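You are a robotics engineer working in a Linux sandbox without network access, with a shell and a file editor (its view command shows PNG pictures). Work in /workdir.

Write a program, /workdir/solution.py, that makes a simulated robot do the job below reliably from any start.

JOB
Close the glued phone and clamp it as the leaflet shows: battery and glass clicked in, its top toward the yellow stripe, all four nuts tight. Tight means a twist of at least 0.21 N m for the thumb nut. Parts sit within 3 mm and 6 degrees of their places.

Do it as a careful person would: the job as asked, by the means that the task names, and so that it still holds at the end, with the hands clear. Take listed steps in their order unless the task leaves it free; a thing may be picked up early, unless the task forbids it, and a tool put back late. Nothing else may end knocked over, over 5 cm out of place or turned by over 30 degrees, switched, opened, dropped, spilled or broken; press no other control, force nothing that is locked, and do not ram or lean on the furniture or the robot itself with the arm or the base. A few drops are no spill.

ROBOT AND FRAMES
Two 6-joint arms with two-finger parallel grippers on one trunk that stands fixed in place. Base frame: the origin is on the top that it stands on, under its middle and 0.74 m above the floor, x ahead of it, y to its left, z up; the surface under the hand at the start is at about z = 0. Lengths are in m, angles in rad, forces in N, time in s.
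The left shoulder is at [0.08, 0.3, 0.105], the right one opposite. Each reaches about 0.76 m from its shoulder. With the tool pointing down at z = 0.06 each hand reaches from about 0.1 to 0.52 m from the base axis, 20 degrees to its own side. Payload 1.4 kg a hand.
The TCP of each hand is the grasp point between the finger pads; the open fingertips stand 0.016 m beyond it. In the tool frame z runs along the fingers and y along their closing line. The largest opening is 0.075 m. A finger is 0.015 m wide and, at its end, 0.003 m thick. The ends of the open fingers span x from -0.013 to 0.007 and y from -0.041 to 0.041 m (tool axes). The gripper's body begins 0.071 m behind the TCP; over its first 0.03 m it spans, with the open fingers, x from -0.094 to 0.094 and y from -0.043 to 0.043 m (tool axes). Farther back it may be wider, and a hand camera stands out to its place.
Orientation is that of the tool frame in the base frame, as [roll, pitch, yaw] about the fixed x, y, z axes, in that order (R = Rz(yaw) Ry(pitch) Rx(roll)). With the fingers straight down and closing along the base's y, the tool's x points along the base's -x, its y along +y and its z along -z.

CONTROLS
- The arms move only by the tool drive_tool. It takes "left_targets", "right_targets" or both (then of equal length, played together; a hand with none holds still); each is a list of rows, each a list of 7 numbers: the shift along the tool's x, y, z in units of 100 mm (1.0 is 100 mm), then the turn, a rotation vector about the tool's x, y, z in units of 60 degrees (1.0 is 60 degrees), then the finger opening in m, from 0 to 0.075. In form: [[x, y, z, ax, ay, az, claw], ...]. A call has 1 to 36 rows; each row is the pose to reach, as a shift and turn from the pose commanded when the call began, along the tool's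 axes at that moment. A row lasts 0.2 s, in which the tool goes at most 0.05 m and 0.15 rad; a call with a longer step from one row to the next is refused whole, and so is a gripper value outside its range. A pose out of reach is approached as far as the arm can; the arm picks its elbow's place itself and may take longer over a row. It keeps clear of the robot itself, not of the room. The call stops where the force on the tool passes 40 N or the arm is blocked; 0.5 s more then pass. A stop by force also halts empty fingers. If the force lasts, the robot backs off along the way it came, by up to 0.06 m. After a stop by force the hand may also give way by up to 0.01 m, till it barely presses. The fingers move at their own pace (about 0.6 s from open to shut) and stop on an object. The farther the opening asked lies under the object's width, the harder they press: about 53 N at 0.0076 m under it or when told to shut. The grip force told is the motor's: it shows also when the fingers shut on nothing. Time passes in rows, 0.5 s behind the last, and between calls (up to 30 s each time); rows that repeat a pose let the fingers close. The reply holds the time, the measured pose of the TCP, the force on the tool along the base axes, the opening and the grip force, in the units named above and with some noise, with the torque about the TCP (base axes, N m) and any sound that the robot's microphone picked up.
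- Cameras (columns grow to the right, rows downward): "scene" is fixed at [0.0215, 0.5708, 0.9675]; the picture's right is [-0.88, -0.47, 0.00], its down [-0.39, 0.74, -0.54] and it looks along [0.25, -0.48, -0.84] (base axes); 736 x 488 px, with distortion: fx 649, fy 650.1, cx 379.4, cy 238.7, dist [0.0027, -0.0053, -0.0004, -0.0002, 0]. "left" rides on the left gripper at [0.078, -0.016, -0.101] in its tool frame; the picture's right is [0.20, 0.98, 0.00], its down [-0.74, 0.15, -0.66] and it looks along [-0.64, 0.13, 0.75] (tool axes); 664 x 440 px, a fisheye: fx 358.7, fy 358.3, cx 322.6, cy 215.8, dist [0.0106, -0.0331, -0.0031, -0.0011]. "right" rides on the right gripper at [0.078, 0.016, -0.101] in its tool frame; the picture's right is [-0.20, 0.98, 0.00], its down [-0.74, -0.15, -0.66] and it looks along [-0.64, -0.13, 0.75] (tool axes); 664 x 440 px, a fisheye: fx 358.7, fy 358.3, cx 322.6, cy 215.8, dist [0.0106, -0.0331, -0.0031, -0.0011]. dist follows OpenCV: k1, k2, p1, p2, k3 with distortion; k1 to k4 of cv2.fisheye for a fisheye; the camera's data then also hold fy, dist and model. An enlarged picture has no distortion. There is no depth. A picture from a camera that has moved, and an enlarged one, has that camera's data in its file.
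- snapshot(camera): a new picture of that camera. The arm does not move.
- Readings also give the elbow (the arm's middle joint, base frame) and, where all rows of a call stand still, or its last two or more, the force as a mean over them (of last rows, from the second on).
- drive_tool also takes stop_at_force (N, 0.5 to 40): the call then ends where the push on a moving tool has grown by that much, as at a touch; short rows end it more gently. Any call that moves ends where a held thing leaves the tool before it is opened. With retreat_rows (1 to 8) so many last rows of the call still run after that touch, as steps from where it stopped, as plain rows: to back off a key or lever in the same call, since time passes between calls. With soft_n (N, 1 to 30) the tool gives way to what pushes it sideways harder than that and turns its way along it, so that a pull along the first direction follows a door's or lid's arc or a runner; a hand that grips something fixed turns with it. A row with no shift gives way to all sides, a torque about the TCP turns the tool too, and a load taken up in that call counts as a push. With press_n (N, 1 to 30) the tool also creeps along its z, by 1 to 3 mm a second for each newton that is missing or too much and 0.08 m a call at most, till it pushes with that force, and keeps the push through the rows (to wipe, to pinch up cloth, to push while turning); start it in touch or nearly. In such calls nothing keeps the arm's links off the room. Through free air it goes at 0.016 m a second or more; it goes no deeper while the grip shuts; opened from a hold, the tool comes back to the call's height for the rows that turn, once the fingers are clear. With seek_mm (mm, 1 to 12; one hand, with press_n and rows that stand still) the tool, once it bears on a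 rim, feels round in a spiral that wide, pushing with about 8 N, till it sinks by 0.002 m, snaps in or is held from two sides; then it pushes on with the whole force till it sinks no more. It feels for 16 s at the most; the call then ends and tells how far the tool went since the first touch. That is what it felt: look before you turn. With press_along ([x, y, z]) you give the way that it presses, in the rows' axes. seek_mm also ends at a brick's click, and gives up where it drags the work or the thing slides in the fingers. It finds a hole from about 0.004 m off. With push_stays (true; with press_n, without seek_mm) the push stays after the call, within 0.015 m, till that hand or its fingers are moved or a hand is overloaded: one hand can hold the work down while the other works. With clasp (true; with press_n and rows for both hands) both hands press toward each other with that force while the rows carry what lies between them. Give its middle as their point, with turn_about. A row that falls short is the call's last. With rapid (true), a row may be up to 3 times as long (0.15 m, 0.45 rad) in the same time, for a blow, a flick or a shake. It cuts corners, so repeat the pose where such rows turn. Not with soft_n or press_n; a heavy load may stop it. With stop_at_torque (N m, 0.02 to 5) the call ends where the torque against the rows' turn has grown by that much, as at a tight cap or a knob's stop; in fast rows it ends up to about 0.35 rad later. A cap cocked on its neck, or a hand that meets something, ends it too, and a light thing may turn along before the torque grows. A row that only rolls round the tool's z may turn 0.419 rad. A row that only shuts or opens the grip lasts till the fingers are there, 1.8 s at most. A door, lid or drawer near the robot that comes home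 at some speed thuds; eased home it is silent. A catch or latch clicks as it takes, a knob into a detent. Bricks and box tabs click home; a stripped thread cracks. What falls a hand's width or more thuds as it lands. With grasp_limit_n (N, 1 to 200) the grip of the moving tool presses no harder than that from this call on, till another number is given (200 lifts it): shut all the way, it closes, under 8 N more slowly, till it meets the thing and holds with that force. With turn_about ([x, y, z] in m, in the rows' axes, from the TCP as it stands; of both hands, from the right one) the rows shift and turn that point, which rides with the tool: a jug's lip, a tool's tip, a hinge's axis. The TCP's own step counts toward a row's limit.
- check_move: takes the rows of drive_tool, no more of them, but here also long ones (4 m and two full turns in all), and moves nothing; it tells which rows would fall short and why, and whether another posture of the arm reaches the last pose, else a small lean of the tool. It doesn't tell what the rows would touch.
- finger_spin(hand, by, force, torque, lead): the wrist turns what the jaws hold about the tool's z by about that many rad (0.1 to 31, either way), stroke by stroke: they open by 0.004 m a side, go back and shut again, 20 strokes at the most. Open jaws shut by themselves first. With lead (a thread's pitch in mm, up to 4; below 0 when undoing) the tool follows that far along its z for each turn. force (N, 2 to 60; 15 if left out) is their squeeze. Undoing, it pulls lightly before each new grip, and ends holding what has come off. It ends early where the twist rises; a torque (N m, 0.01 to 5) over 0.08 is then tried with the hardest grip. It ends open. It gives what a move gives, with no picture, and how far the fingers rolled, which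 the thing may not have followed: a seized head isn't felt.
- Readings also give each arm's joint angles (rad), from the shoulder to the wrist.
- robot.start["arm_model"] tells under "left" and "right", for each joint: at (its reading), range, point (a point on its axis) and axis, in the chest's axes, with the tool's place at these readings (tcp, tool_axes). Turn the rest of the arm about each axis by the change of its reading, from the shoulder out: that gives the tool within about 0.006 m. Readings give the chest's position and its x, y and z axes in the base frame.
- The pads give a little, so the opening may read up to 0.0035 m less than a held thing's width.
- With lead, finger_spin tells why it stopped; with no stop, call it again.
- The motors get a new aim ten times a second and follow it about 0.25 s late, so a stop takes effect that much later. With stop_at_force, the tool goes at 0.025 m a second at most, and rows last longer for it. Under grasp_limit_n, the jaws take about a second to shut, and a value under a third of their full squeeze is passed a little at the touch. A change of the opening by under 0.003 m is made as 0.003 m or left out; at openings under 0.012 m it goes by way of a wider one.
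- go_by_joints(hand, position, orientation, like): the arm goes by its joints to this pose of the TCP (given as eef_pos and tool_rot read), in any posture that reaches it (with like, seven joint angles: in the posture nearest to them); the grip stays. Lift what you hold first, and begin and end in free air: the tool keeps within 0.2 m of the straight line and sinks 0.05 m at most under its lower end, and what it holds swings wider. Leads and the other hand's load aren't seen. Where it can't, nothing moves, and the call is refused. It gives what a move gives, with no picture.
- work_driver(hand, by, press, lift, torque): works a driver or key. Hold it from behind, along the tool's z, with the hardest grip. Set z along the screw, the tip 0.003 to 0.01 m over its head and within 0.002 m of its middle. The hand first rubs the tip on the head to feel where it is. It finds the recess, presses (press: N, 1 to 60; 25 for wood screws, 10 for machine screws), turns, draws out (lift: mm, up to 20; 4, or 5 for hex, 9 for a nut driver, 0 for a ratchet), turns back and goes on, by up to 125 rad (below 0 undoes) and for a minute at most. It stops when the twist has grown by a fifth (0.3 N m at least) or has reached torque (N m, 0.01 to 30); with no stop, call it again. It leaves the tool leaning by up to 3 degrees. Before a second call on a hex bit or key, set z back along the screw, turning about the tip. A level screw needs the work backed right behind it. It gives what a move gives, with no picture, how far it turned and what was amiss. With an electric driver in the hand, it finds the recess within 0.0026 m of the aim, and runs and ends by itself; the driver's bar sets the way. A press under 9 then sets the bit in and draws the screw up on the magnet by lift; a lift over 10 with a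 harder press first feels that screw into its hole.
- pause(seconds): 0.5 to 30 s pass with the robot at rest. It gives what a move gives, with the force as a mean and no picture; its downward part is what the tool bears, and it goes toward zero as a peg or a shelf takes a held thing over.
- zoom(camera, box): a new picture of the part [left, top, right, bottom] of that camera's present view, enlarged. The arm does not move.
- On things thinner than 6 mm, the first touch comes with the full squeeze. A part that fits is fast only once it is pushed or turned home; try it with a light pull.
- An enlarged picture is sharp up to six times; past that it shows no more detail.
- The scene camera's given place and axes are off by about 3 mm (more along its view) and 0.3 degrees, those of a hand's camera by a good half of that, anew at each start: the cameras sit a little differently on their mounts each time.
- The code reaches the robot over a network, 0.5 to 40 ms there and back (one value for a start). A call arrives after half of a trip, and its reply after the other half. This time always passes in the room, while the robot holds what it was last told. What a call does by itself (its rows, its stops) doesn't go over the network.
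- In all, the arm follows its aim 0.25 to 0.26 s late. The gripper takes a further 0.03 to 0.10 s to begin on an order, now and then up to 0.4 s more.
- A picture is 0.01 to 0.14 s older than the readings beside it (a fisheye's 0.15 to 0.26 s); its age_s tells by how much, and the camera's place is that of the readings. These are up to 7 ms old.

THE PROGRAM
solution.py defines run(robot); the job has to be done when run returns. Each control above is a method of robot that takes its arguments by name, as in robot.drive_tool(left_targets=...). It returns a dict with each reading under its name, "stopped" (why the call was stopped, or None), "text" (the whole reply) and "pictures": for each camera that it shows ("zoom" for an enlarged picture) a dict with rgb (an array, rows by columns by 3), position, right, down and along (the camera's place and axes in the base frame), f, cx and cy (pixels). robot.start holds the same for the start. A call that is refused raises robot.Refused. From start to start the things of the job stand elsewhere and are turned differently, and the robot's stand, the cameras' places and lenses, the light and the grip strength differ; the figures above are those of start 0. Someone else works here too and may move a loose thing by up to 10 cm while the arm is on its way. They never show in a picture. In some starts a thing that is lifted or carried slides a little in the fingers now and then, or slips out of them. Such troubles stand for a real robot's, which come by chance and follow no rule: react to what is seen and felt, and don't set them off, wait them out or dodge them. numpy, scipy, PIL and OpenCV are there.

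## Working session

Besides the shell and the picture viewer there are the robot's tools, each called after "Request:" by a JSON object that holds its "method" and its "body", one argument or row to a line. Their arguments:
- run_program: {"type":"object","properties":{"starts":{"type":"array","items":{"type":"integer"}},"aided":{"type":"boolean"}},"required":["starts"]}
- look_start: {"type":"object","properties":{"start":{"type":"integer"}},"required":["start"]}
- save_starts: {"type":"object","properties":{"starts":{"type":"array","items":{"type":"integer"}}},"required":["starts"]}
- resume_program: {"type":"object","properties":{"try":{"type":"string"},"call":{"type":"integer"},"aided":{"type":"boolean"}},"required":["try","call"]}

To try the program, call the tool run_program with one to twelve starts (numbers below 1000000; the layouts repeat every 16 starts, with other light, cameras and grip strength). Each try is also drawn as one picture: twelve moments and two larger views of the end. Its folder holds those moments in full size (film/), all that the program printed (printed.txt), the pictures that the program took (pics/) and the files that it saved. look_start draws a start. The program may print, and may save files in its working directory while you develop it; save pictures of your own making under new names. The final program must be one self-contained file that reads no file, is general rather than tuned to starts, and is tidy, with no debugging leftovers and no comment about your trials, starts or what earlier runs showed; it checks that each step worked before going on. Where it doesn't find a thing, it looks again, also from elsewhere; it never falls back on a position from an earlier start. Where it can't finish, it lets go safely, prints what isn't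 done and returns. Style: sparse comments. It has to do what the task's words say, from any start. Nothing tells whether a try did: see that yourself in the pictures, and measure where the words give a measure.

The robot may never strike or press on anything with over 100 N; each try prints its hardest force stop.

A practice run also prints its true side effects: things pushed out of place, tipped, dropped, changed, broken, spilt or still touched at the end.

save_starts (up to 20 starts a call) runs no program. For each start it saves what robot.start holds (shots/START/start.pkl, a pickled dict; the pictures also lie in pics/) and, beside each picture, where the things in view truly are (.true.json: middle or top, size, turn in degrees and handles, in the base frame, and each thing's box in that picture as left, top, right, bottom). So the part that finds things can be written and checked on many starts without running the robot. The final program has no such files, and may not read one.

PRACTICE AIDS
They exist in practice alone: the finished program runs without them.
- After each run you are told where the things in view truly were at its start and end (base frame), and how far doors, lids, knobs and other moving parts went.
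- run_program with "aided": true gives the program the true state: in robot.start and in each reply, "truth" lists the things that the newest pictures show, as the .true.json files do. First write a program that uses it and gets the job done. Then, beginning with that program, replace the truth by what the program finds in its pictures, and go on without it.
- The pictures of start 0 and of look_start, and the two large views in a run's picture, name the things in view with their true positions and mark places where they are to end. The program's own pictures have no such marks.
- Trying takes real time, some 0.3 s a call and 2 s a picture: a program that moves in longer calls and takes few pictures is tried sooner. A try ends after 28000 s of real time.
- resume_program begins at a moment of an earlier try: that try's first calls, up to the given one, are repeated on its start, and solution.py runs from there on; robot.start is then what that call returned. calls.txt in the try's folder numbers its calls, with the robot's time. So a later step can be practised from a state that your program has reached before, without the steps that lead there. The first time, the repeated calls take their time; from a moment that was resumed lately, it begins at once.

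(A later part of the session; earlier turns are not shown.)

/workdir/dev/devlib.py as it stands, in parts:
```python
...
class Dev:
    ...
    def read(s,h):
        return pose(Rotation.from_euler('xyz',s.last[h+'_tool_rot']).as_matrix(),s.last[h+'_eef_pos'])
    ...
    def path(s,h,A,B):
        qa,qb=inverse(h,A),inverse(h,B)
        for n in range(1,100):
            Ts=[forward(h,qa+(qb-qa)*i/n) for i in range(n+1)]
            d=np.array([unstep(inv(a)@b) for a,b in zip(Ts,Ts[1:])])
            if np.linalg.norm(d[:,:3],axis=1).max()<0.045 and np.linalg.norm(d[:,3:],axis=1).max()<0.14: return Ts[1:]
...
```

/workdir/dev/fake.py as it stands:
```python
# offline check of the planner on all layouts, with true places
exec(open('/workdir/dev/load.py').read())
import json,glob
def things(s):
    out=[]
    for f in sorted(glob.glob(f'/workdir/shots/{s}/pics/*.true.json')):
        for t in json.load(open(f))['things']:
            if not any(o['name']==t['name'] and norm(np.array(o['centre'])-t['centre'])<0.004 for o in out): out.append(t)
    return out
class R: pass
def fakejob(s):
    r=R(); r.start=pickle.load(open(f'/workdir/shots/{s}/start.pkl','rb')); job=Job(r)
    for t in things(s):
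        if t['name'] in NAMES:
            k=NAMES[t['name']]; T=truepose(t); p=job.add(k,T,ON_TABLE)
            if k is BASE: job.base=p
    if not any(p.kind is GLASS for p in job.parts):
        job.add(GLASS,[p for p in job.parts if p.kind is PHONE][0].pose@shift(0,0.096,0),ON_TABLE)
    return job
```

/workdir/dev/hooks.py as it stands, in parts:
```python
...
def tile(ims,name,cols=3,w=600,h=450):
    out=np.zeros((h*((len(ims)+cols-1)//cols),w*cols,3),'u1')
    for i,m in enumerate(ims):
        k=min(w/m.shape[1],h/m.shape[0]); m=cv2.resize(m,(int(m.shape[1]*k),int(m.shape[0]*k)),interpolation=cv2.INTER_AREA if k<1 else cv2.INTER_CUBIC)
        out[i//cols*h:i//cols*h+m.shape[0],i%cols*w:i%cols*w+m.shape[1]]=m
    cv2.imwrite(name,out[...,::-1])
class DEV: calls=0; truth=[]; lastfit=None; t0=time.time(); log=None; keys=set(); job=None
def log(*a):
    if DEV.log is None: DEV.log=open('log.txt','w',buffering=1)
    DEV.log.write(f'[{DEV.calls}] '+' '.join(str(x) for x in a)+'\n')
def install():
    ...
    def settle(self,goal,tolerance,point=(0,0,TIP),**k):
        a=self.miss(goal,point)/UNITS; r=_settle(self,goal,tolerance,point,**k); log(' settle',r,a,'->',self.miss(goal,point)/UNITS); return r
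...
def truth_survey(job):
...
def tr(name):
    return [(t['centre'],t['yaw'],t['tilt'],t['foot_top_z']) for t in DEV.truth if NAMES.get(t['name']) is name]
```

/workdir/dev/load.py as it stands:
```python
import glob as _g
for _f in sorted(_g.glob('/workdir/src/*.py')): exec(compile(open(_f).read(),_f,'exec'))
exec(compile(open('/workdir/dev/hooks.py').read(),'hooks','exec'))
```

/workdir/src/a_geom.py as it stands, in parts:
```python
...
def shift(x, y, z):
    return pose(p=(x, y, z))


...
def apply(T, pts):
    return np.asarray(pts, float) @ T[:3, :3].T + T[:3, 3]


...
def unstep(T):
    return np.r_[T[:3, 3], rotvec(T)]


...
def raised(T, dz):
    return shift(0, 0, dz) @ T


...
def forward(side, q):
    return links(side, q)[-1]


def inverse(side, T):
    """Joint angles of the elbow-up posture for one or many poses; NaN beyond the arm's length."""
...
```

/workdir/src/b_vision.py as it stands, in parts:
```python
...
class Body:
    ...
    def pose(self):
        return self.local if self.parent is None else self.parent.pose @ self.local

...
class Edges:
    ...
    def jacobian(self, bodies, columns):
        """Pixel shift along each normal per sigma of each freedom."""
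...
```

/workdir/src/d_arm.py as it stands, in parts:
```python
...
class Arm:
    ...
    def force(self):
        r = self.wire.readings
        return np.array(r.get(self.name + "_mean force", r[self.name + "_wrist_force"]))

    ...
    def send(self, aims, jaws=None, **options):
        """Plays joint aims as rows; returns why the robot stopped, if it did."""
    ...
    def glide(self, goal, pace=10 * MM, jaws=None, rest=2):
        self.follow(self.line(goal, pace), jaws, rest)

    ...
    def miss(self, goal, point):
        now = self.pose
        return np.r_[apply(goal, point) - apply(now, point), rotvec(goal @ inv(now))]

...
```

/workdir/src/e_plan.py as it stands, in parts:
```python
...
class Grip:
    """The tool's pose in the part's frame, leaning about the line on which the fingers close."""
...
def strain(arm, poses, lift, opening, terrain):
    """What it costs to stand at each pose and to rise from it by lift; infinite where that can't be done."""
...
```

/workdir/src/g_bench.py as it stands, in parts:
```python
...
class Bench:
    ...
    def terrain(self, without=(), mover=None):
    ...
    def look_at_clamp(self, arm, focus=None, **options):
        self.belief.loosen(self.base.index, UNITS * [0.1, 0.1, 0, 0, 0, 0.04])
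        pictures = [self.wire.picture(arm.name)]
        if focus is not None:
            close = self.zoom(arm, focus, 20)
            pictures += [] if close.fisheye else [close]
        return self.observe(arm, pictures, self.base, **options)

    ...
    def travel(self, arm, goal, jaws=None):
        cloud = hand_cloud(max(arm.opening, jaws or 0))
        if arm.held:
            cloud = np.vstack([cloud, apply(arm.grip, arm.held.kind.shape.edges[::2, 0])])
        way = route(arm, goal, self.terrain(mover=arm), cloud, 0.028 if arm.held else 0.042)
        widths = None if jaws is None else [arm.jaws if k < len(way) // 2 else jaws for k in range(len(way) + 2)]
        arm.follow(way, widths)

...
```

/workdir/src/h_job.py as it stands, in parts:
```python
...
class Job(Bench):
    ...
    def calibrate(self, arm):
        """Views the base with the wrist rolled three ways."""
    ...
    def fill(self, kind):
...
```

View /workdir/pics/a.png

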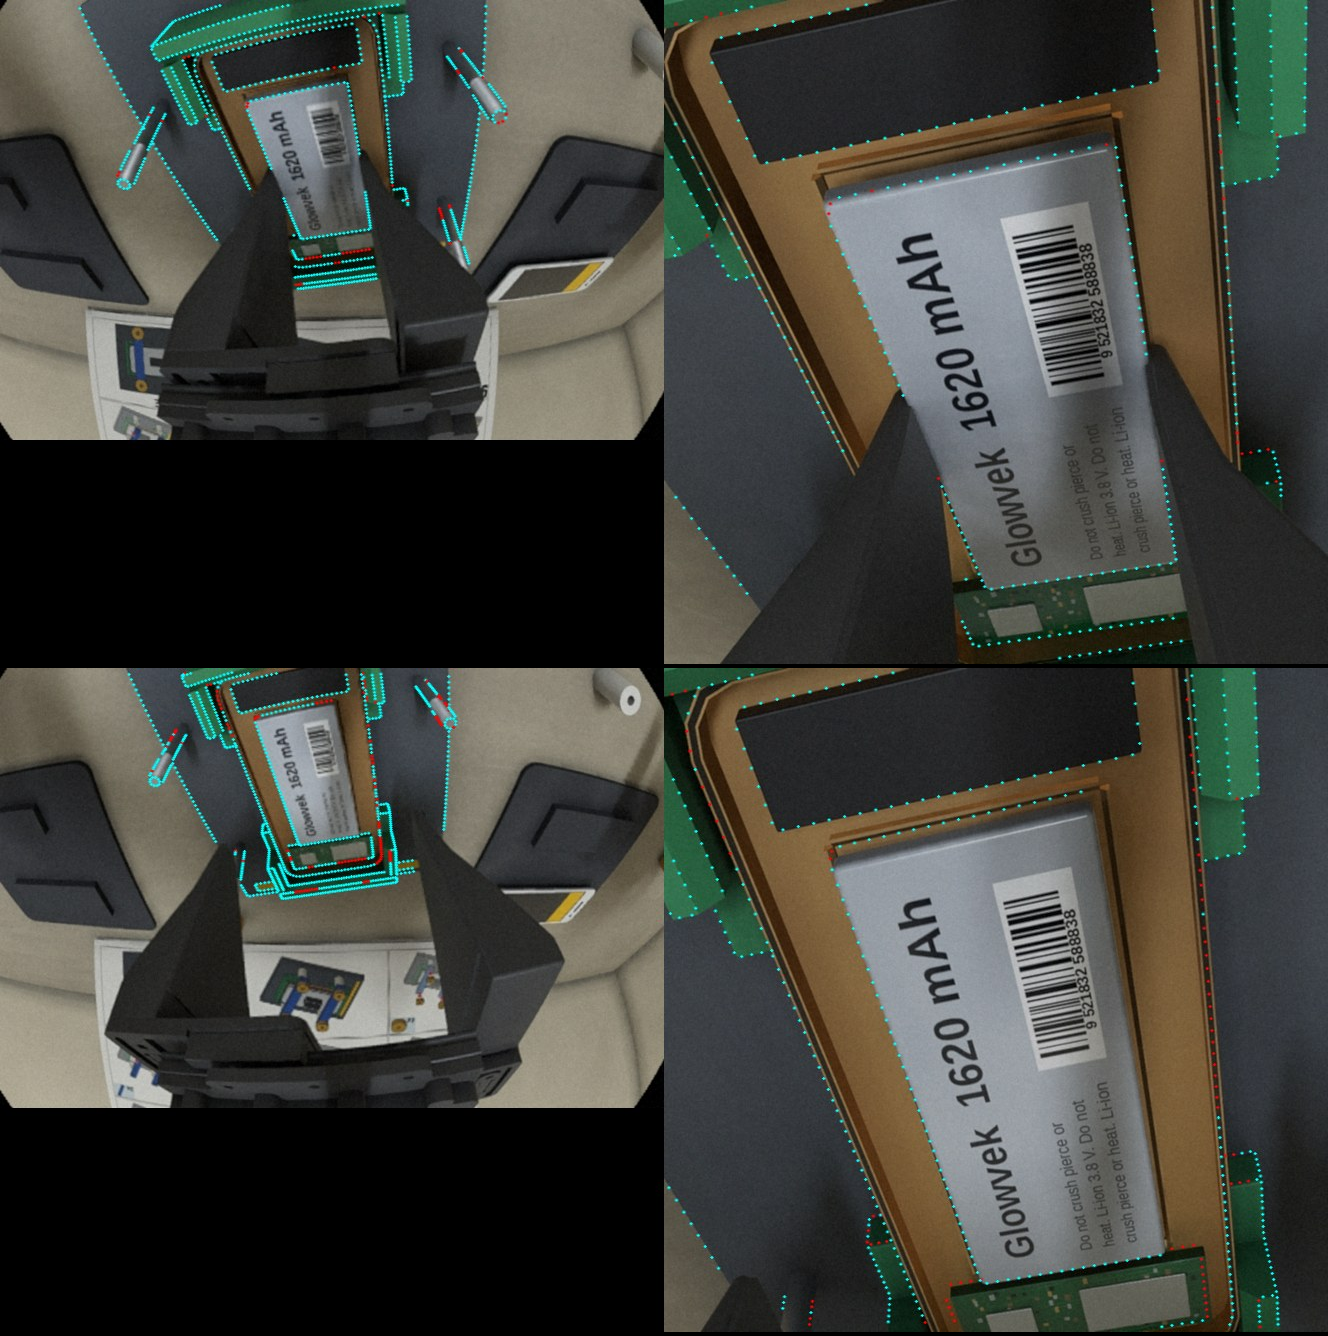

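```bash
cd /workdir; sed -n '1,14p' runs/009_start6/calls.txt | cut -c1-160; wc -l runs/009_start6/calls.txt; python3 - <<'E'
import cv2,numpy as np
a=cv2.imread('runs/009_start6/pics/182_zoom.png'); b=cv2.imread('runs/009_start6/pics/140_zoom.png')
im=np.hstack([a,b]); im=np.clip((im/255.)**0.7*255,0,255).astype('u1')
cv2.imwrite('pics/a.png',cv2.resize(im,None,fx=1.2,fy=1.2,interpolation=cv2.INTER_CUBIC))
E
```

```text
1 2.2 s drive_tool
2 4.7 s drive_tool
3 4.7 s snapshot
4 4.7 s snapshot
5 4.8 s snapshot
6 7.5 s drive_tool
7 7.5 s snapshot
8 10.4 s drive_tool
9 10.4 s snapshot
10 14.8 s drive_tool
11 14.8 s snapshot
12 17.8 s drive_tool
13 17.8 s snapshot
14 20.5 s drive_tool
223 runs/009_start6/calls.txt
```

View /workdir/pics/a.png

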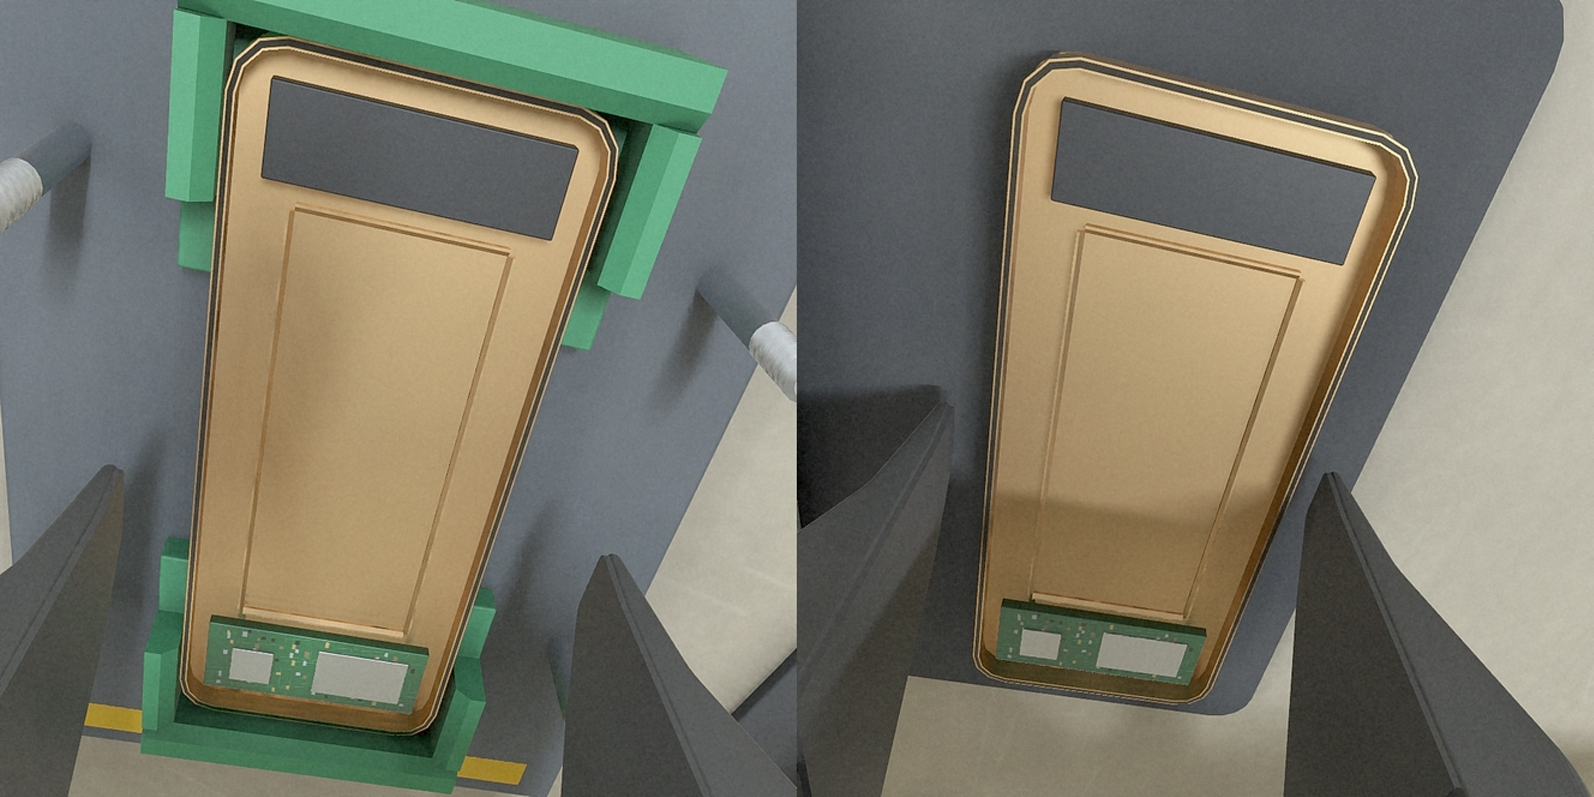

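```bash
cd /workdir; cat >> dev/hooks.py <<'E'
class _P(pickle.Pickler):
    def persistent_id(self,o):
        if isinstance(o,type) and globals().get(o.__name__) is o: return o.__name__
        if isinstance(o,Kind): return o.name.upper()
        if o is DEV.robot: return '@robot'
    def reducer_override(self,o):
        if not isinstance(o,type) and globals().get(type(o).__name__) is type(o):
            d=dict(o.__dict__)
            if 'blurs' in d: d['blurs']={}
            return object.__new__,(type(o),),d
        return NotImplemented
class _U(pickle.Unpickler):
    def persistent_load(self,n): return DEV.robot if n=='@robot' else globals()[n]
def _new(c): return object.__new__(c)
def save_state(job,tag=''):
    DEV.robot=job.wire.robot; r=job.wire.readings
    job.wire.readings={k:v for k,v in r.items() if k not in('pictures','truth')}
    with open(f'state_{DEV.calls}.pkl','wb') as f: _P(f).dump(job)
    log('STATE',tag)
def load_state(robot,run,call):
    DEV.robot=robot; DEV.calls=call
    job=_U(open(f'/workdir/runs/{run}/state_{call}.pkl','rb')).load()
    if 't' in robot.start: job.wire.readings=robot.start
    return job
E
python3 - <<'E'
exec(open('/workdir/dev/fake.py').read())
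os.makedirs('/workdir/runs/tmp',exist_ok=True); os.chdir('/workdir/runs/tmp')
job=fakejob(0); save_state(job); j=load_state(job.wire.robot,'tmp',0); print(j.parts[3].kind is job.parts[3].kind, j.arms[0].belief is j.belief, os.path.getsize('state_0.pkl'))
E
```

```text
True True 3072442
```

```bash
cd /workdir; cat > dev/exp.py <<'E'
def press_exp(job,arm,slot,top,steps):
    job.use(arm)
    T=job.base.pose@slot.pose@shift(0,0,top)
    terr=job.terrain(without=[slot.part])
    best=None
    for t in TILTS:
        for yaw in range(0,360,90):
            G=Grip((0,0,0,yaw,0,0),t); c=strain(arm,(T@G.pose)[None],20*MM,0.01,terr)[0]+G.cost
            if best is None or c<best[0]: best=(c,G)
    G=best[1]; log('press tilt',G.tilt/DEG,best[0])
    goal=lambda z: raised(job.base.pose@slot.pose@shift(0,0,top)@G.pose,z)
    job.travel(arm,goal(15*MM),0.013)
    job.look_at_clamp(arm)
    arm.glide(goal(4*MM),4*MM); job.look_at_clamp(arm); arm.settle(goal(4*MM),[1.5,1.5,2,2,2,2])
    c0=arm.command; rec=[]
    for d in steps:
        st=arm.send([inverse(arm.name,raised(c0,-d*MM))]*4)
        rec.append((inverse(arm.name,arm.command),inverse(arm.name,arm.reading),arm.force,arm.torque))
        log('d',d,'tip',arm.miss(goal(0),(0,0,TIP))[:3]/MM,'F',arm.force,[x[3] for x in tr(slot.kind)],job.wire.sounds)
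        if st or job.wire.sounds or arm.force[2]>30: break
    pickle.dump((arm.name,rec),open(f'press_{slot.kind.name}.pkl','wb'))
    arm.glide(goal(25*MM),5*MM,jaws=0.05)
    seen=job.look_at_clamp(arm,apply(job.base.pose@slot.pose,slot.kind.shape.points),doubt=2.0,extra=[slot.part],tries=8)
    if seen: log('after',unstep(inv(slot.pose)@seen[slot.part].local)/UNITS,tr(slot.kind)); slot.seat=seen[slot.part].local
    job.wire.sounds=''
E
cat > solution.py <<'E'
exec(open('/workdir/dev/load.py').read())
exec(open('/workdir/dev/exp.py').read())
def run(robot):
    install(); job=Job(robot)
    try:
        truth_survey(job)
        for arm in job.arms: job.calibrate(arm)
        for kind in (CRADLE,CRADLE,PHONE,BATTERY,GLASS,PAD,SLEEVE,SLEEVE,SLEEVE,SLEEVE,BAR,BAR):
            save_state(job,kind.name)
            arm,slot=job.fill(kind); log(tr(BASE),tr(kind))
            if kind in (BATTERY,GLASS):
                save_state(job,'press')
                press_exp(job,arm,slot,5*MM,range(4,64,4))
        save_state(job,'nuts')
    except Exception: log(traceback.format_exc())
E
```

```text
(no output)
```

Request:
{"method": "run_program", "body": {
  "starts": [8,12,3],
  "aided": true
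}}

```text
start 8: the program ran to its end; ended at 291 s after 247 calls; force stops 0; side effects: gc pad is still touched; picture: runs/010_start8/film.png
truly, at the start (base frame, m): clamp base middle [0.205, -0.069, 0.03], turned -159.0 degrees; end cradle middle [0.231, 0.159, 0.011], turned 90.0 degrees; end cradle middle [0.198, -0.332, 0.011], turned -123.0 degrees; stop sleeve middle [0.275, 0.347, 0.014], turned 179.0 degrees; stop sleeve middle [0.231, 0.091, 0.014], turned -67.0 degrees; stop sleeve middle [0.323, -0.476, 0.014], turned -124.0 degrees; stop sleeve middle [0.205, -0.202, 0.014], turned -96.0 degrees; clamp bar middle [0.411, 0.372, 0.005], turned 28.0 degrees; clamp bar middle [0.213, -0.454, 0.005], turned 56.0 degrees; glued phone middle [0.415, 0.172, 0.016], turned -90.0 degrees; pressure pad middle [0.501, -0.02, 0.013], turned -90.0 degrees; thumb nut middle [0.354, 0.024, 0.008], turned 29.0 degrees; thumb nut middle [0.368, -0.094, 0.008], turned -24.0 degrees; thumb nut middle [0.428, -0.045, 0.008], turned 172.0 degrees; thumb nut middle [0.473, -0.502, 0.008], turned 125.0 degrees; slim battery pack middle [0.379, -0.307, 0.014], turned -93.0 degrees
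truly, at the end (base frame, m): clamp base middle [0.205, -0.069, 0.03], turned -159.0 degrees; end cradle middle [0.253, -0.05, 0.027], turned 21.0 degrees; end cradle middle [0.157, -0.087, 0.027], turned -159.0 degrees; stop sleeve middle [0.275, 0.347, 0.014], turned 179.0 degrees; stop sleeve middle [0.231, 0.091, 0.014], turned -67.0 degrees; stop sleeve middle [0.323, -0.476, 0.014], turned -124.0 degrees; stop sleeve middle [0.205, -0.202, 0.014], turned -96.0 degrees; clamp bar middle [0.411, 0.372, 0.005], turned 28.0 degrees; clamp bar middle [0.213, -0.454, 0.005], turned 56.0 degrees; glued phone middle [0.206, -0.068, 0.028], turned -159.0 degrees; pressure pad middle [0.501, -0.02, 0.013], turned -90.0 degrees; thumb nut middle [0.354, 0.024, 0.008], turned 29.0 degrees; thumb nut middle [0.368, -0.094, 0.008], turned -24.0 degrees; thumb nut middle [0.428, -0.045, 0.008], turned 172.0 degrees; thumb nut middle [0.473, -0.502, 0.008], turned 125.0 degrees; front glass middle [0.206, -0.068, 0.033], turned -159.0 degrees

start 12: the program ran to its end; ended at 475 s after 433 calls; force stops 0; side effects: none; picture: runs/010_start12/film.png
truly, at the start (base frame, m): clamp base middle [0.317, -0.124, 0.03], turned 0.0 degrees; end cradle middle [0.47, -0.097, 0.011], turned -34.0 degrees; end cradle middle [0.477, -0.212, 0.011], turned -9.0 degrees; stop sleeve middle [0.263, -0.008, 0.014], turned -9.0 degrees; stop sleeve middle [0.182, 0.067, 0.014], turned -131.0 degrees; stop sleeve middle [0.177, -0.233, 0.014], turned 94.0 degrees; stop sleeve middle [0.226, -0.584, 0.014], turned 100.0 degrees; clamp bar middle [0.252, 0.115, 0.005], turned 174.0 degrees; clamp bar middle [0.341, -0.584, 0.005], turned 96.0 degrees;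 glued phone middle [0.363, 0.091, 0.016], turned -89.0 degrees; pressure pad middle [0.376, -0.484, 0.019], turned -82.0 degrees; thumb nut middle [0.081, -0.137, 0.008], turned 121.0 degrees; thumb nut middle [0.179, 0.218, 0.008], turned -131.0 degrees; thumb nut middle [0.319, -0.685, 0.008], turned 83.0 degrees; thumb nut middle [0.092, -0.513, 0.008], turned 44.0 degrees; slim battery pack middle [0.263, -0.354, 0.014], turned -102.0 degrees
truly, at the end (base frame, m): clamp base middle [0.317, -0.124, 0.03], turned 0.0 degrees; end cradle middle [0.368, -0.125, 0.027], turned 0.0 degrees; end cradle middle [0.266, -0.124, 0.027], turned 180.0 degrees; stop sleeve middle [0.275, -0.18, 0.03], turned 0.0 degrees; stop sleeve middle [0.36, -0.07, 0.03], turned -164.0 degrees; stop sleeve middle [0.36, -0.179, 0.03], turned 0.0 degrees; stop sleeve middle [0.226, -0.584, 0.014], turned 100.0 degrees; clamp bar middle [0.252, 0.115, 0.005], turned 174.0 degrees; clamp bar middle [0.341, -0.584, 0.005], turned 96.0 degrees; glued phone middle [0.317, -0.125, 0.028], turned 0.0 degrees; pressure pad middle [0.319, -0.124, 0.048], turned 0.0 degrees; thumb nut middle [0.081, -0.137, 0.008], turned 121.0 degrees; thumb nut middle [0.319, -0.685, 0.008], turned 83.0 degrees; front glass middle [0.316, -0.125, 0.033], turned 0.0 degrees; pad board middle [0.316, -0.366, 0.006], turned -102.0 degrees; glass board middle [0.411, 0.092, 0.006], turned -89.0 degrees

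start 3: the program ran to its end; ended at 82 s after 62 calls; force stops 0; side effects: none; picture: runs/010_start3/film.png
truly, at the start (base frame, m): clamp base middle [0.409, 0.011, 0.03], turned 7.0 degrees; end cradle middle [0.203, 0.437, 0.011], turned -5.0 degrees; end cradle middle [0.253, 0.177, 0.011], turned 122.0 degrees; stop sleeve middle [0.365, 0.43, 0.014], turned 147.0 degrees; stop sleeve middle [0.456, 0.427, 0.014], turned -115.0 degrees; stop sleeve middle [0.292, -0.407, 0.014], turned 81.0 degrees; stop sleeve middle [0.226, -0.308, 0.014], turned 48.0 degrees; clamp bar middle [0.297, 0.558, 0.005], turned 155.0 degrees; clamp bar middle [0.167, -0.179, 0.005], turned -41.0 degrees; glued phone middle [0.384, 0.262, 0.016], turned -92.0 degrees; pressure pad middle [0.429, -0.412, 0.013], turned -113.0 degrees; thumb nut middle [0.264, -0.081, 0.008], turned -87.0 degrees; thumb nut middle [0.433, 0.127, 0.008], turned 129.0 degrees; thumb nut middle [0.201, 0.099, 0.008], turned 176.0 degrees; thumb nut middle [0.279, -0.331, 0.008], turned 35.0 degrees; slim battery pack middle [0.4, -0.234, 0.014], turned -81.0 degrees
truly, at the end (base frame, m): clamp base middle [0.409, 0.011, 0.03], turned 7.0 degrees; end cradle middle [0.359, 0.005, 0.027], turned -173.0 degrees; end cradle middle [0.261, 0.238, 0.011], turned 121.0 degrees; stop sleeve middle [0.365, 0.43, 0.014], turned 147.0 degrees; stop sleeve middle [0.456, 0.427, 0.014], turned -115.0 degrees; stop sleeve middle [0.292, -0.407, 0.014], turned 81.0 degrees; stop sleeve middle [0.226, -0.308, 0.014], turned 48.0 degrees; clamp bar middle [0.297, 0.558, 0.005], turned 155.0 degrees; clamp bar middle [0.167, -0.179, 0.005], turned -41.0 degrees; glued phone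 middle [0.384, 0.262, 0.016], turned -92.0 degrees; pressure pad middle [0.429, -0.412, 0.013], turned -113.0 degrees; thumb nut middle [0.264, -0.081, 0.008], turned -87.0 degrees; thumb nut middle [0.433, 0.127, 0.008], turned 129.0 degrees; thumb nut middle [0.201, 0.099, 0.008], turned 176.0 degrees; thumb nut middle [0.279, -0.331, 0.008], turned 35.0 degrees; slim battery pack middle [0.4, -0.234, 0.014], turned -81.0 degrees
```

```bash
cd /workdir; for s in 8 12; do echo == $s; grep -v ' obs .* OK\| settle\|STATE' runs/010_start$s/log.txt | cut -c1-170 | sed -n '14,$p' | grep -v '^\[[0-9]*\] \[(\['; done; tail -12 runs/010_start3/log.txt | cut -c1-160
```

```text
== 8
[124]   seated [ 1.7  0.1 -3.  -0.2 -2.2 -0.4] 0.74
[124] battery right 0.0 tilt 0
[164]   lowered [-0.1 -1.6  0.9 -0.1 -0.4 -0. ] [-0.88 -2.24  0.12]
[169]   seated [-0.4 -1.5  0.1 -0.1  0.2  0.2] 1.0
[169] press tilt 0.0 0.0
[174] d 4 tip [ 0.89 -0.82 -1.45] F [ 0.63 -0.33  4.8 ] [[0.027, 0.031]] 
[175] d 8 tip [ 1.15 -0.47 -0.59] F [1.79 0.71 7.63] [[0.027, 0.031]] 
[176] d 12 tip [ 1.16 -0.56 -0.49] F [ 1.91  1.11 11.11] [[0.027, 0.031]] 
[177] d 16 tip [ 1.22 -0.5  -0.32] F [ 1.4   0.01 13.02] [[0.027, 0.031]] 
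[178] d 20 tip [ 1.3  -0.43 -0.22] F [ 2.14  0.55 15.89] [[0.027, 0.031]] 
[179] d 24 tip [ 1.38 -0.45 -0.18] F [ 2.27  0.39 18.84] [[0.027, 0.031]] 
[180] d 28 tip [ 1.49 -0.43 -0.11] F [ 2.55  0.23 20.74] [[0.027, 0.031]] 
[181] d 32 tip [ 2.01 -0.74 -0.02] F [ 2.01  0.06 23.58] [[0.027, 0.031]] 
[182] d 36 tip [ 2.33 -0.34  0.37] F [ 2.17 -0.23 25.06] [[0.027, 0.031]] 
[183] d 40 tip [3.09 0.52 1.37] F [ 2.24 -0.59 27.46] [[0.027, 0.031]] 
[184] d 44 tip [3.74 0.85 2.62] F [ 2.08 -1.1  29.31] [[0.027, 0.031]] 
[185] d 48 tip [4.13 0.86 3.79] F [ 2.19 -0.79 31.27] [[0.027, 0.031]] 
[188] after [ -2.04   0.4   -1.65   3.38  -0.14 179.65] [([0.204, -0.08, 0.029], 20.0, 0, [0.027, 0.031])]
[188] glass left 0.0 tilt 0
[215]   lowered [-1.2  0.8  3.6  0.2  0.2  0. ] [ 0.06 -0.98  2.88]
[220]   seated [-1.   0.4  2.7  0.  -0.2  0. ] 0.99
[220] press tilt 0.0 0.0
[225] d 4 tip [-0.36  0.14 -0.42] F [-0.47 -0.94  3.03] [] 
[226] d 8 tip [-0.62  1.06 -0.07] F [-0.19 -2.25  7.21] [] 
[227] d 12 tip [-0.62  1.04  0.12] F [-0.91 -1.87  8.29] [] 
[228] d 16 tip [-0.89  1.21  0.28] F [-1.1  -1.87  9.76] [] 
[229] d 20 tip [-0.95  1.32  0.47] F [-1.49 -2.15 11.61] [] 
[230] d 24 tip [-1.39  1.23  0.72] F [-2.2  -1.57 13.43] [] 
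[231] d 28 tip [-1.59  1.49  0.98] F [-2.28 -0.97 14.78] [] 
[232] d 32 tip [-2.36  1.37  1.14] F [-2.56 -0.3  16.18] [] 
[233] d 36 tip [-2.68  1.18  1.32] F [-3.11  0.05 17.55] [] 
[234] d 40 tip [-2.59  1.19  1.38] F [-3.3   0.1  19.37] [] 
[235] d 44 tip [-2.5   1.31  1.48] F [-3.67 -0.19 20.66] [] 
[236] d 48 tip [-2.5   1.42  1.74] F [-3.97  1.14 22.08] [] 
[237] d 52 tip [-2.52  1.65  2.24] F [-4.53  1.49 23.73] [] 
[238] d 56 tip [-2.62  1.74  2.43] F [-5.22  2.29 25.11] [] 
[239] d 60 tip [-2.48  1.83  2.71] F [-5.48  2.62 26.8 ] [] 
[242] after [-1.04 -1.21  2.81 -0.08  0.08 -0.09] []
[242] pad right 1.7 tilt 20
[247]  obs right pad FAIL sup 0.11 n 34 z 1.4 [ 1.14  0.07 -1.23 -0.25 -0.11 -0.16] fits 4 0.1s
[247] Traceback (most recent call last):
  File "solution.py", line 10, in run
    arm,slot=job.fill(kind); log(tr(BASE),tr(kind))
             ~~~~~~~~^^^^^^
  File "/workdir/src/h_job.py", line 135, in fill
    self.take(arm, part, grip, way_in)
    ~~~~~~~~~^^^^^^^^^^^^^^^^^^^^^^^^^
  File "/workdir/src/h_job.py", line 80, in take
    raise Trouble("the part isn't where it was")
<run_path>.Trouble: the part isn't where it was

== 12
[145]   seated [ 1.  -1.3 -0.7  0.1 -0.8 -0. ] 0.85
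[145] battery right 0.0 tilt 0
[165]   lowered [ 0.5  1.3  1.9  0.2 -0.3  0.3] [ 0.4  -0.51  2.94]
[170]   seated [0.3 1.9 0.7 1.5 0.6 1.2] 0.91
[170] press tilt 0.0 0.0
[176] d 4 tip [-0.17 -0.17 -1.06] F [ 0.32 -0.52  4.63] [[0.027, 0.031]] 
[177] d 8 tip [-0.15 -0.15 -0.33] F [ 0.64 -0.09  5.34] [[0.027, 0.031]] 
[178] d 12 tip [-0.09 -0.12 -0.24] F [ 1.63 -0.08  8.05] [[0.027, 0.031]] 
[179] d 16 tip [-0.14 -0.41 -0.06] F [ 2.13 -0.07 11.31] [[0.027, 0.031]] 
[180] d 20 tip [-0.35 -0.53  0.4 ] F [ 2.57  0.19 13.82] [[0.027, 0.031]] 
[181] d 24 tip [-0.26 -0.68  0.41] F [ 2.42  0.03 15.9 ] [[0.027, 0.031]] 
[182] d 28 tip [ 0.02 -1.25  0.67] F [ 1.89  0.18 17.91] [[0.027, 0.031]] 
[183] d 32 tip [ 0.   -1.38  0.73] F [ 2.43 -0.12 19.44] [[0.027, 0.031]] 
[184] d 36 tip [-0.04 -1.4   0.96] F [ 2.22 -0.76 21.34] [[0.026, 0.031]] 
[185] d 40 tip [-0.04 -1.51  1.12] F [ 1.76 -1.04 23.65] [[0.026, 0.031]] 
[186] d 44 tip [ 0.63 -1.84  1.63] F [ 1.78 -1.55 26.12] [[0.026, 0.031]] 
[187] NEWKEYS {'heard': 'snap'}
[187] TEXT heard: snap
[187] d 48 tip [ 0.69 -1.2   2.37] F [ 1.38 -2.89 26.9 ] [[0.025, 0.031]] 
[188] d 52 tip [1.61 0.   3.55] F [ 1.31 -3.17 28.53] [[0.025, 0.031]] 
[189] d 56 tip [1.68 1.23 5.75] F [ 1.41 -2.39 30.33] [[0.025, 0.03]] 
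[192] after [ 1.04 -1.24  0.6  -0.09  1.63  0.22] [([0.319, -0.125, 0.028], 0.0, 0, [0.026, 0.03])]
[192] glass left 2.1 tilt 15
[253]   lowered [ 0.6 -0.   3.2 -0.3 -0.  -0.1] [ 0.19 -1.44  0.84]
[258]   seated [ 0.4  0.   2.7  0.   0.  -0.1] 1.0
[258] press tilt 14.999999999999998 0.6944444444444443
[263] d 4 tip [-0.22  0.13 -2.42] F [ 2.71 -3.43  2.63] [[0.031, 0.035]] 
[264] d 8 tip [-0.16 -0.   -0.89] F [ 2.84 -2.75  2.56] [[0.031, 0.035]] 
[265] d 12 tip [-0.31  0.2  -0.74] F [ 2.68 -2.8   4.69] [[0.031, 0.035]] 
[266] d 16 tip [-0.39  0.31 -0.68] F [ 2.56 -2.23  5.53] [[0.031, 0.035]] 
[267] d 20 tip [-0.45  0.41 -0.48] F [ 0.8  -0.19  6.14] [[0.031, 0.035]] 
[268] d 24 tip [-0.48  0.47 -0.31] F [ 1.84 -1.74  7.85] [[0.031, 0.035]] 
[269] d 28 tip [-0.54  0.55 -0.22] F [ 1.67 -1.79  9.51] [[0.031, 0.035]] 
[270] d 32 tip [-0.61  0.67 -0.01] F [ 1.55 -1.24 10.82] [[0.031, 0.035]] 
[271] d 36 tip [-0.64  0.72 -0.18] F [ 1.14 -0.7  11.39] [[0.031, 0.035]] 
[272] d 40 tip [-0.69  0.79 -0.04] F [ 0.99 -0.36 12.48] [[0.031, 0.035]] 
[273] d 44 tip [-0.74  0.88  0.07] F [ 0.57  0.1  13.99] [[0.031, 0.035]] 
[274] d 48 tip [-0.76  0.91  0.11] F [ 0.72  0.66 14.71] [[0.031, 0.035]] 
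[275] d 52 tip [-0.8   0.98  0.26] F [-0.17  0.91 15.71] [[0.031, 0.035]] 
[276] d 56 tip [-0.84  1.04  0.41] F [-0.28  1.33 17.08] [[0.031, 0.035]] 
[277] d 60 tip [-0.91  1.15  1.26] F [-0.41  1.94 17.87] [[0.03, 0.035]] 
[280] after [-1.14 -1.22  2.79  0.11 -0.01 -0.06] [([0.316, -0.125, 0.033], 0.0, 0, [0.031, 0.035])]
[280] pad right 0.0 tilt 0
[328]   lowered [ 1.5 -0.1  2.7  0.2 -0.7 -0. ] [0.91 0.43 3.83]
[333]   seated [ 1.4 -0.1  2.2 -0.2  0.1 -0.1] 0.98
[333] sleeve right 0.0 tilt 0
[361]   lowered [ 0.3 -0.8  5.9 -0.3 -0.1  0.1] [-0.21 -0.34  0.71]
[366]   seated [ 0.5 -0.8  0.5 -0.1 -0.2  0. ] 0.9
[366] sleeve right 0.0 tilt 0
[390]   lowered [-0.4 -0.1  6.   0.3  0.1 -0. ] [-0.32  0.06  0.65]
[395]   seated [ 0.8 -0.   0.5  0.1 -0.2  0. ] 0.9
[395] sleeve right 0.0 tilt 0
[424]   lowered [ 0.3 -0.   5.7  0.2 -0.1 -0.1] [-0.7  -0.01  0.37]
[429]   seated [ 0.5 -0.2  0.4 -0.2 -0.3 -0. ] 0.94
[429] sleeve right 0.0 tilt 0
[433]  obs right sleeve FAIL sup 0.61 n 55 z 2.1 [-0.6   1.05  0.39  0.12  0.16 -0.08] fits 4 0.0s
[433] Traceback (most recent call last):
  File "solution.py", line 10, in run
    arm,slot=job.fill(kind); log(tr(BASE),tr(kind))
             ~~~~~~~~^^^^^^
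  File "/workdir/src/h_job.py", line 135, in fill
    self.take(arm, part, grip, way_in)
    ~~~~~~~~~^^^^^^^^^^^^^^^^^^^^^^^^^
  File "/workdir/src/h_job.py", line 80, in take
    raise Trouble("the part isn't where it was")
<run_path>.Trouble: the part isn't where it was

[62]  obs left cradle FAIL sup 0.08 n 24 z 2.3 [ 6.44  0.83 -1.07  0.08 -0.32 -1.8 ] fits 10 0.3s
[62] Traceback (most recent call last):
  File "solution.py", line 10, in run
    arm,slot=job.fill(kind); log(tr(BASE),tr(kind))
             ~~~~~~~~^^^^^^
  File "/workdir/src/h_job.py", line 135, in fill
    self.take(arm, part, grip, way_in)
    ~~~~~~~~~^^^^^^^^^^^^^^^^^^^^^^^^^
  File "/workdir/src/h_job.py", line 77, in take
    raise Trouble("the part isn't where it was")
<run_path>.Trouble: the part isn't where it was
```

```bash
cd /workdir; ls runs/010_start8/dbg | tail -3;  ls runs/010_start12/dbg | tail -3; python3 - <<'E'
exec(open('/workdir/dev/load.py').read())
import glob
fs=sorted(glob.glob('runs/010_start8/dbg/*'))[-2:]+sorted(glob.glob('runs/010_start12/dbg/*'))[-2:]+sorted(glob.glob('runs/010_start12/dbg/0280*'))
ims=[cv2.imread(f)[...,::-1] for f in fs]; ims[-1]=ims[-1][:,664:]
ims.append(cv2.imread('runs/010_start8/film.png')[600:,:640,::-1])
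tile(ims,'pics/a.png',3,520,480)
for f in glob.glob('runs/010*/press_*.pkl'):
    name,rec=pickle.load(open(f,'rb'))
    dq=np.array([c-q for c,q,F,M in rec]); tau=np.array([-jacobian(name,q,(0,0,0)).T@np.r_[F,M] for c,q,F,M in rec])
    print(f,name,'K',np.array([np.polyfit(dq[:,j],tau[:,j],1)[0] for j in range(6)]),'range',np.ptp(dq,axis=0)/DEG)
    q0,q1=rec[0][1],rec[-1][1]; print('  tool moved',unstep(inv(forward(name,q0))@forward(name,q1))/UNITS,'dq',(q1-q0)/DEG,'M',rec[-1][3])
E
```

```text
0242_base.jpg
0245_pad.jpg
0247_pad.jpg
0429_base.jpg
0431_sleeve.jpg
0433_sleeve.jpg
runs/010_start12/press_battery.pkl right K [70.46 74.58 76.72 10.66 14.82  3.48] range [0.71 5.16 3.83 8.07 0.78 0.9 ]
  tool moved [ 0.84 -3.12  6.68 -1.13 -0.51 -0.25] dq [-0.69 -0.93  2.78 -2.76 -0.77 -0.89] M [-0.2   0.02 -0.03]
runs/010_start12/press_glass.pkl left K [-27.07  78.65  68.91  13.34 -24.16 -19.3 ] range [0.07 5.41 2.47 4.23 0.16 0.09]
  tool moved [ 1.06 -0.19  3.23 -1.94 -2.72  0.49] dq [-0.05 -5.33 10.68 -8.71 -0.15  0.03] M [ 0.11  0.19 -0.03]
runs/010_start8/press_battery.pkl right K [87.19 75.8  67.83 10.94 11.55 20.77] range [0.19 4.45 4.06 8.09 0.68 0.17]
  tool moved [ 2.5  -0.01  4.87 -0.81 -0.06  0.06] dq [-0.17 -0.6   1.83 -1.65 -0.68 -0.11] M [-0.09 -0.07 -0.01]
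runs/010_start8/press_glass.pkl left K [79.72 70.31 81.15 12.44  7.68 21.16] range [0.74 5.91 3.14 6.22 1.37 0.57]
  tool moved [-0.96  0.17  3.45 -2.97  0.9   0.23] dq [-0.72 -2.35  4.6  -5.08 -1.37 -0.55] M [0.34 0.24 0.01]
```

View /workdir/pics/a.png

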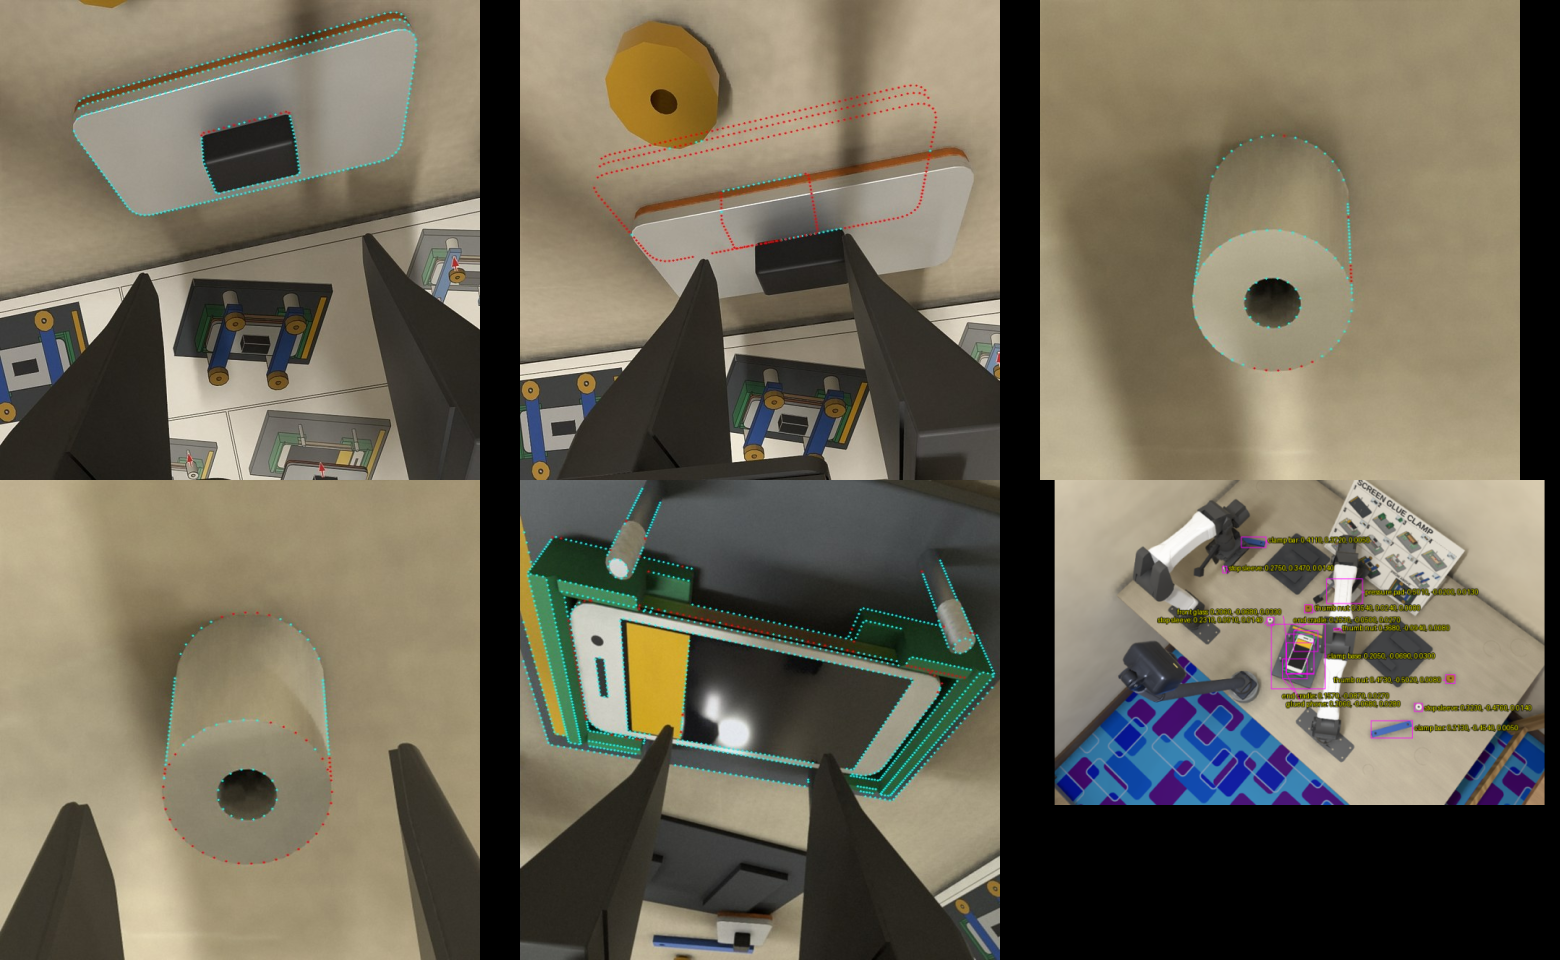

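```bash
cd /workdir; grep -A4 'pad right' runs/010_start8/log.txt | cut -c1-170; tail -6 runs/010_start8/calls.txt; ls runs/010_start8/pics | tail -4; python3 - <<'E'
exec(open('/workdir/dev/load.py').read())
import json,glob
for f in sorted(glob.glob('runs/010_start8/pics/*.json'))[-3:]:
    d=json.load(open(f)); print(f,{k:v for k,v in d.items() if k not in('things',)})
E
```

```text
[242] pad right 1.7 tilt 20
[245]  obs right pad OK sup 0.97 n 303 z 3.6 [ -1.78  -8.27 -17.68  -3.18  -2.05   0.57] fits 1 0.0s
[247]  obs right pad FAIL sup 0.11 n 34 z 1.4 [ 1.14  0.07 -1.23 -0.25 -0.11 -0.16] fits 4 0.1s
[247] Traceback (most recent call last):
  File "solution.py", line 10, in run
242 278.9 s zoom
243 284.6 s drive_tool
244 288.8 s drive_tool
245 288.8 s zoom
246 290.6 s drive_tool
247 290.6 s zoom
277_zoom.json
277_zoom.png
279_zoom.json
279_zoom.png
runs/010_start8/pics/273_zoom.json {'position': [0.268, -0.023, 0.1723], 'right': [0.5682, -0.8226, 0.0199], 'down': [-0.6002, -0.3978, 0.6939], 'along': [-0.563, -0.4062, -0.7198], 'f': 733.2, 'cx': 301.2, 'cy': 547.6, 'age_s': 0.189}
runs/010_start8/pics/277_zoom.json {'position': [0.3905, -0.0196, 0.1389], 'right': [0.1705, 0.9853, 0.003], 'down': [0.5104, -0.091, 0.8551], 'along': [0.8429, -0.1443, -0.5185], 'f': 554.0, 'cx': 353.8, 'cy': 437.0, 'age_s': 0.16}
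runs/010_start8/pics/279_zoom.json {'position': [0.3888, -0.0141, 0.1189], 'right': [0.1619, 0.9866, -0.0212], 'down': [0.5539, -0.0732, 0.8294], 'along': [0.8167, -0.146, -0.5583], 'f': 532.1, 'cx': 357.0, 'cy': 423.7, 'age_s': 0.162}
```

```bash
cd /workdir; grep ' obs right' runs/010_start8/log.txt | tail -8 | cut -c1-150; python3 - <<'E'
exec(open('/workdir/dev/load.py').read())
import json,glob
for s in range(16):
    for t in json.load(open(f'shots/{s}/pics/000_scene.true.json'))['things']:
        if t['name'] in('pressure pad',): print(s,t['size'],end='; ')
class R: start={}
for c in (124,188,242):
    j=load_state(R,'010_start8',c); a=j.arms[1]; print(c,a.x[6:12]/DEG,a.x[12:18]/DEG,a.x[:6]/UNITS,a.x[24:]/UNITS, j.base.pose[:3,3])
    p=[p for p in j.parts if p.kind is PAD][0]; print(p.pose[:3,3])
E
```

```text
[161]  obs right base OK sup 0.95 n 176 z 1.3 [ 0.35  0.07  0.47  0.    0.01 -0.07] held 0.98 [-0.08 -0.04  0.12 -0.12 -0.11 -0.03] fits 1 0.1s
[164]  obs right base OK sup 0.96 n 173 z 1.0 [ 0.15 -0.22 -0.23 -0.   -0.04  0.1 ] held 0.98 [-0.17 -0.11  0.23 -0.38 -0.35 -0.07] fits 1 0.1s
[169]  obs right base OK sup 0.89 n 163 z 1.2 [-0.1  -0.47  0.87 -0.08  0.07  0.02] fits 1 0.1s
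[171]  obs right base OK sup 0.88 n 210 z 1.9 [ 1.18  0.99 -0.01  0.14 -0.1   0.02] fits 3 0.1s
[173]  obs right base OK sup 0.93 n 198 z 0.9 [-0.03  0.5  -0.21  0.07 -0.01  0.  ] fits 1 0.0s
[188]  obs right base OK sup 0.93 n 148 z 1.6 [ 0.66  1.26 -0.03  0.14 -0.09 -0.12] fits 8 0.5s
[245]  obs right pad OK sup 0.97 n 303 z 3.6 [ -1.78  -8.27 -17.68  -3.18  -2.05   0.57] fits 1 0.0s
[247]  obs right pad FAIL sup 0.11 n 34 z 1.4 [ 1.14  0.07 -1.23 -0.25 -0.11 -0.16] fits 4 0.1s
0 [0.127, 0.057, 0.026]; 1 [0.127, 0.057, 0.026]; 2 [0.127, 0.057, 0.026]; 3 [0.127, 0.057, 0.026]; 4 [0.127, 0.057, 0.026]; 5 [0.127, 0.057, 0.026]; 6 [0.127, 0.057, 0.026]; 7 [0.127, 0.057, 0.026]; 8 [0.127, 0.057, 0.026]; 9 [0.127, 0.057, 0.026]; 10 [0.127, 0.057, 0.026]; 11 [0.127, 0.057, 0.026]; 12 [0.127, 0.057, 0.026]; 13 [0.127, 0.057, 0.026]; 14 [0.127, 0.057, 0.026]; 15 [0.127, 0.057, 0.026]; 124 [ 1.66 -0.39  1.66 -4.8  -0.48  3.04] [ 0.54  1.23 -0.27 -0.42  0.05  0.04] [-5.54 -2.89  0.95 -0.17 -0.14 -0.3 ] [-0.99 -0.1  -0.35 -0.09 -0.14  0.01] [ 0.21 -0.07  0.  ]
[ 0.5  -0.02  0.  ]
188 [ 1.13 -0.52  1.39 -5.01 -0.64  2.76] [ 0.57  0.52 -0.23 -0.04  0.11  0.06] [-7.77 -2.94  0.63 -0.3  -0.23 -0.42] [-1.11 -0.21 -0.18 -0.14 -0.18  0.02] [ 0.21 -0.07  0.  ]
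[ 0.5  -0.02  0.  ]
242 [ 1.17 -0.49  1.35 -4.97 -0.64  2.75] [ 0.58  0.51 -0.23 -0.07  0.11  0.05] [-7.81 -2.97  0.68 -0.3  -0.21 -0.43] [-1.12 -0.22 -0.2  -0.14 -0.19  0.02] [ 0.21 -0.07  0.  ]
[ 0.5  -0.02  0.  ]
```

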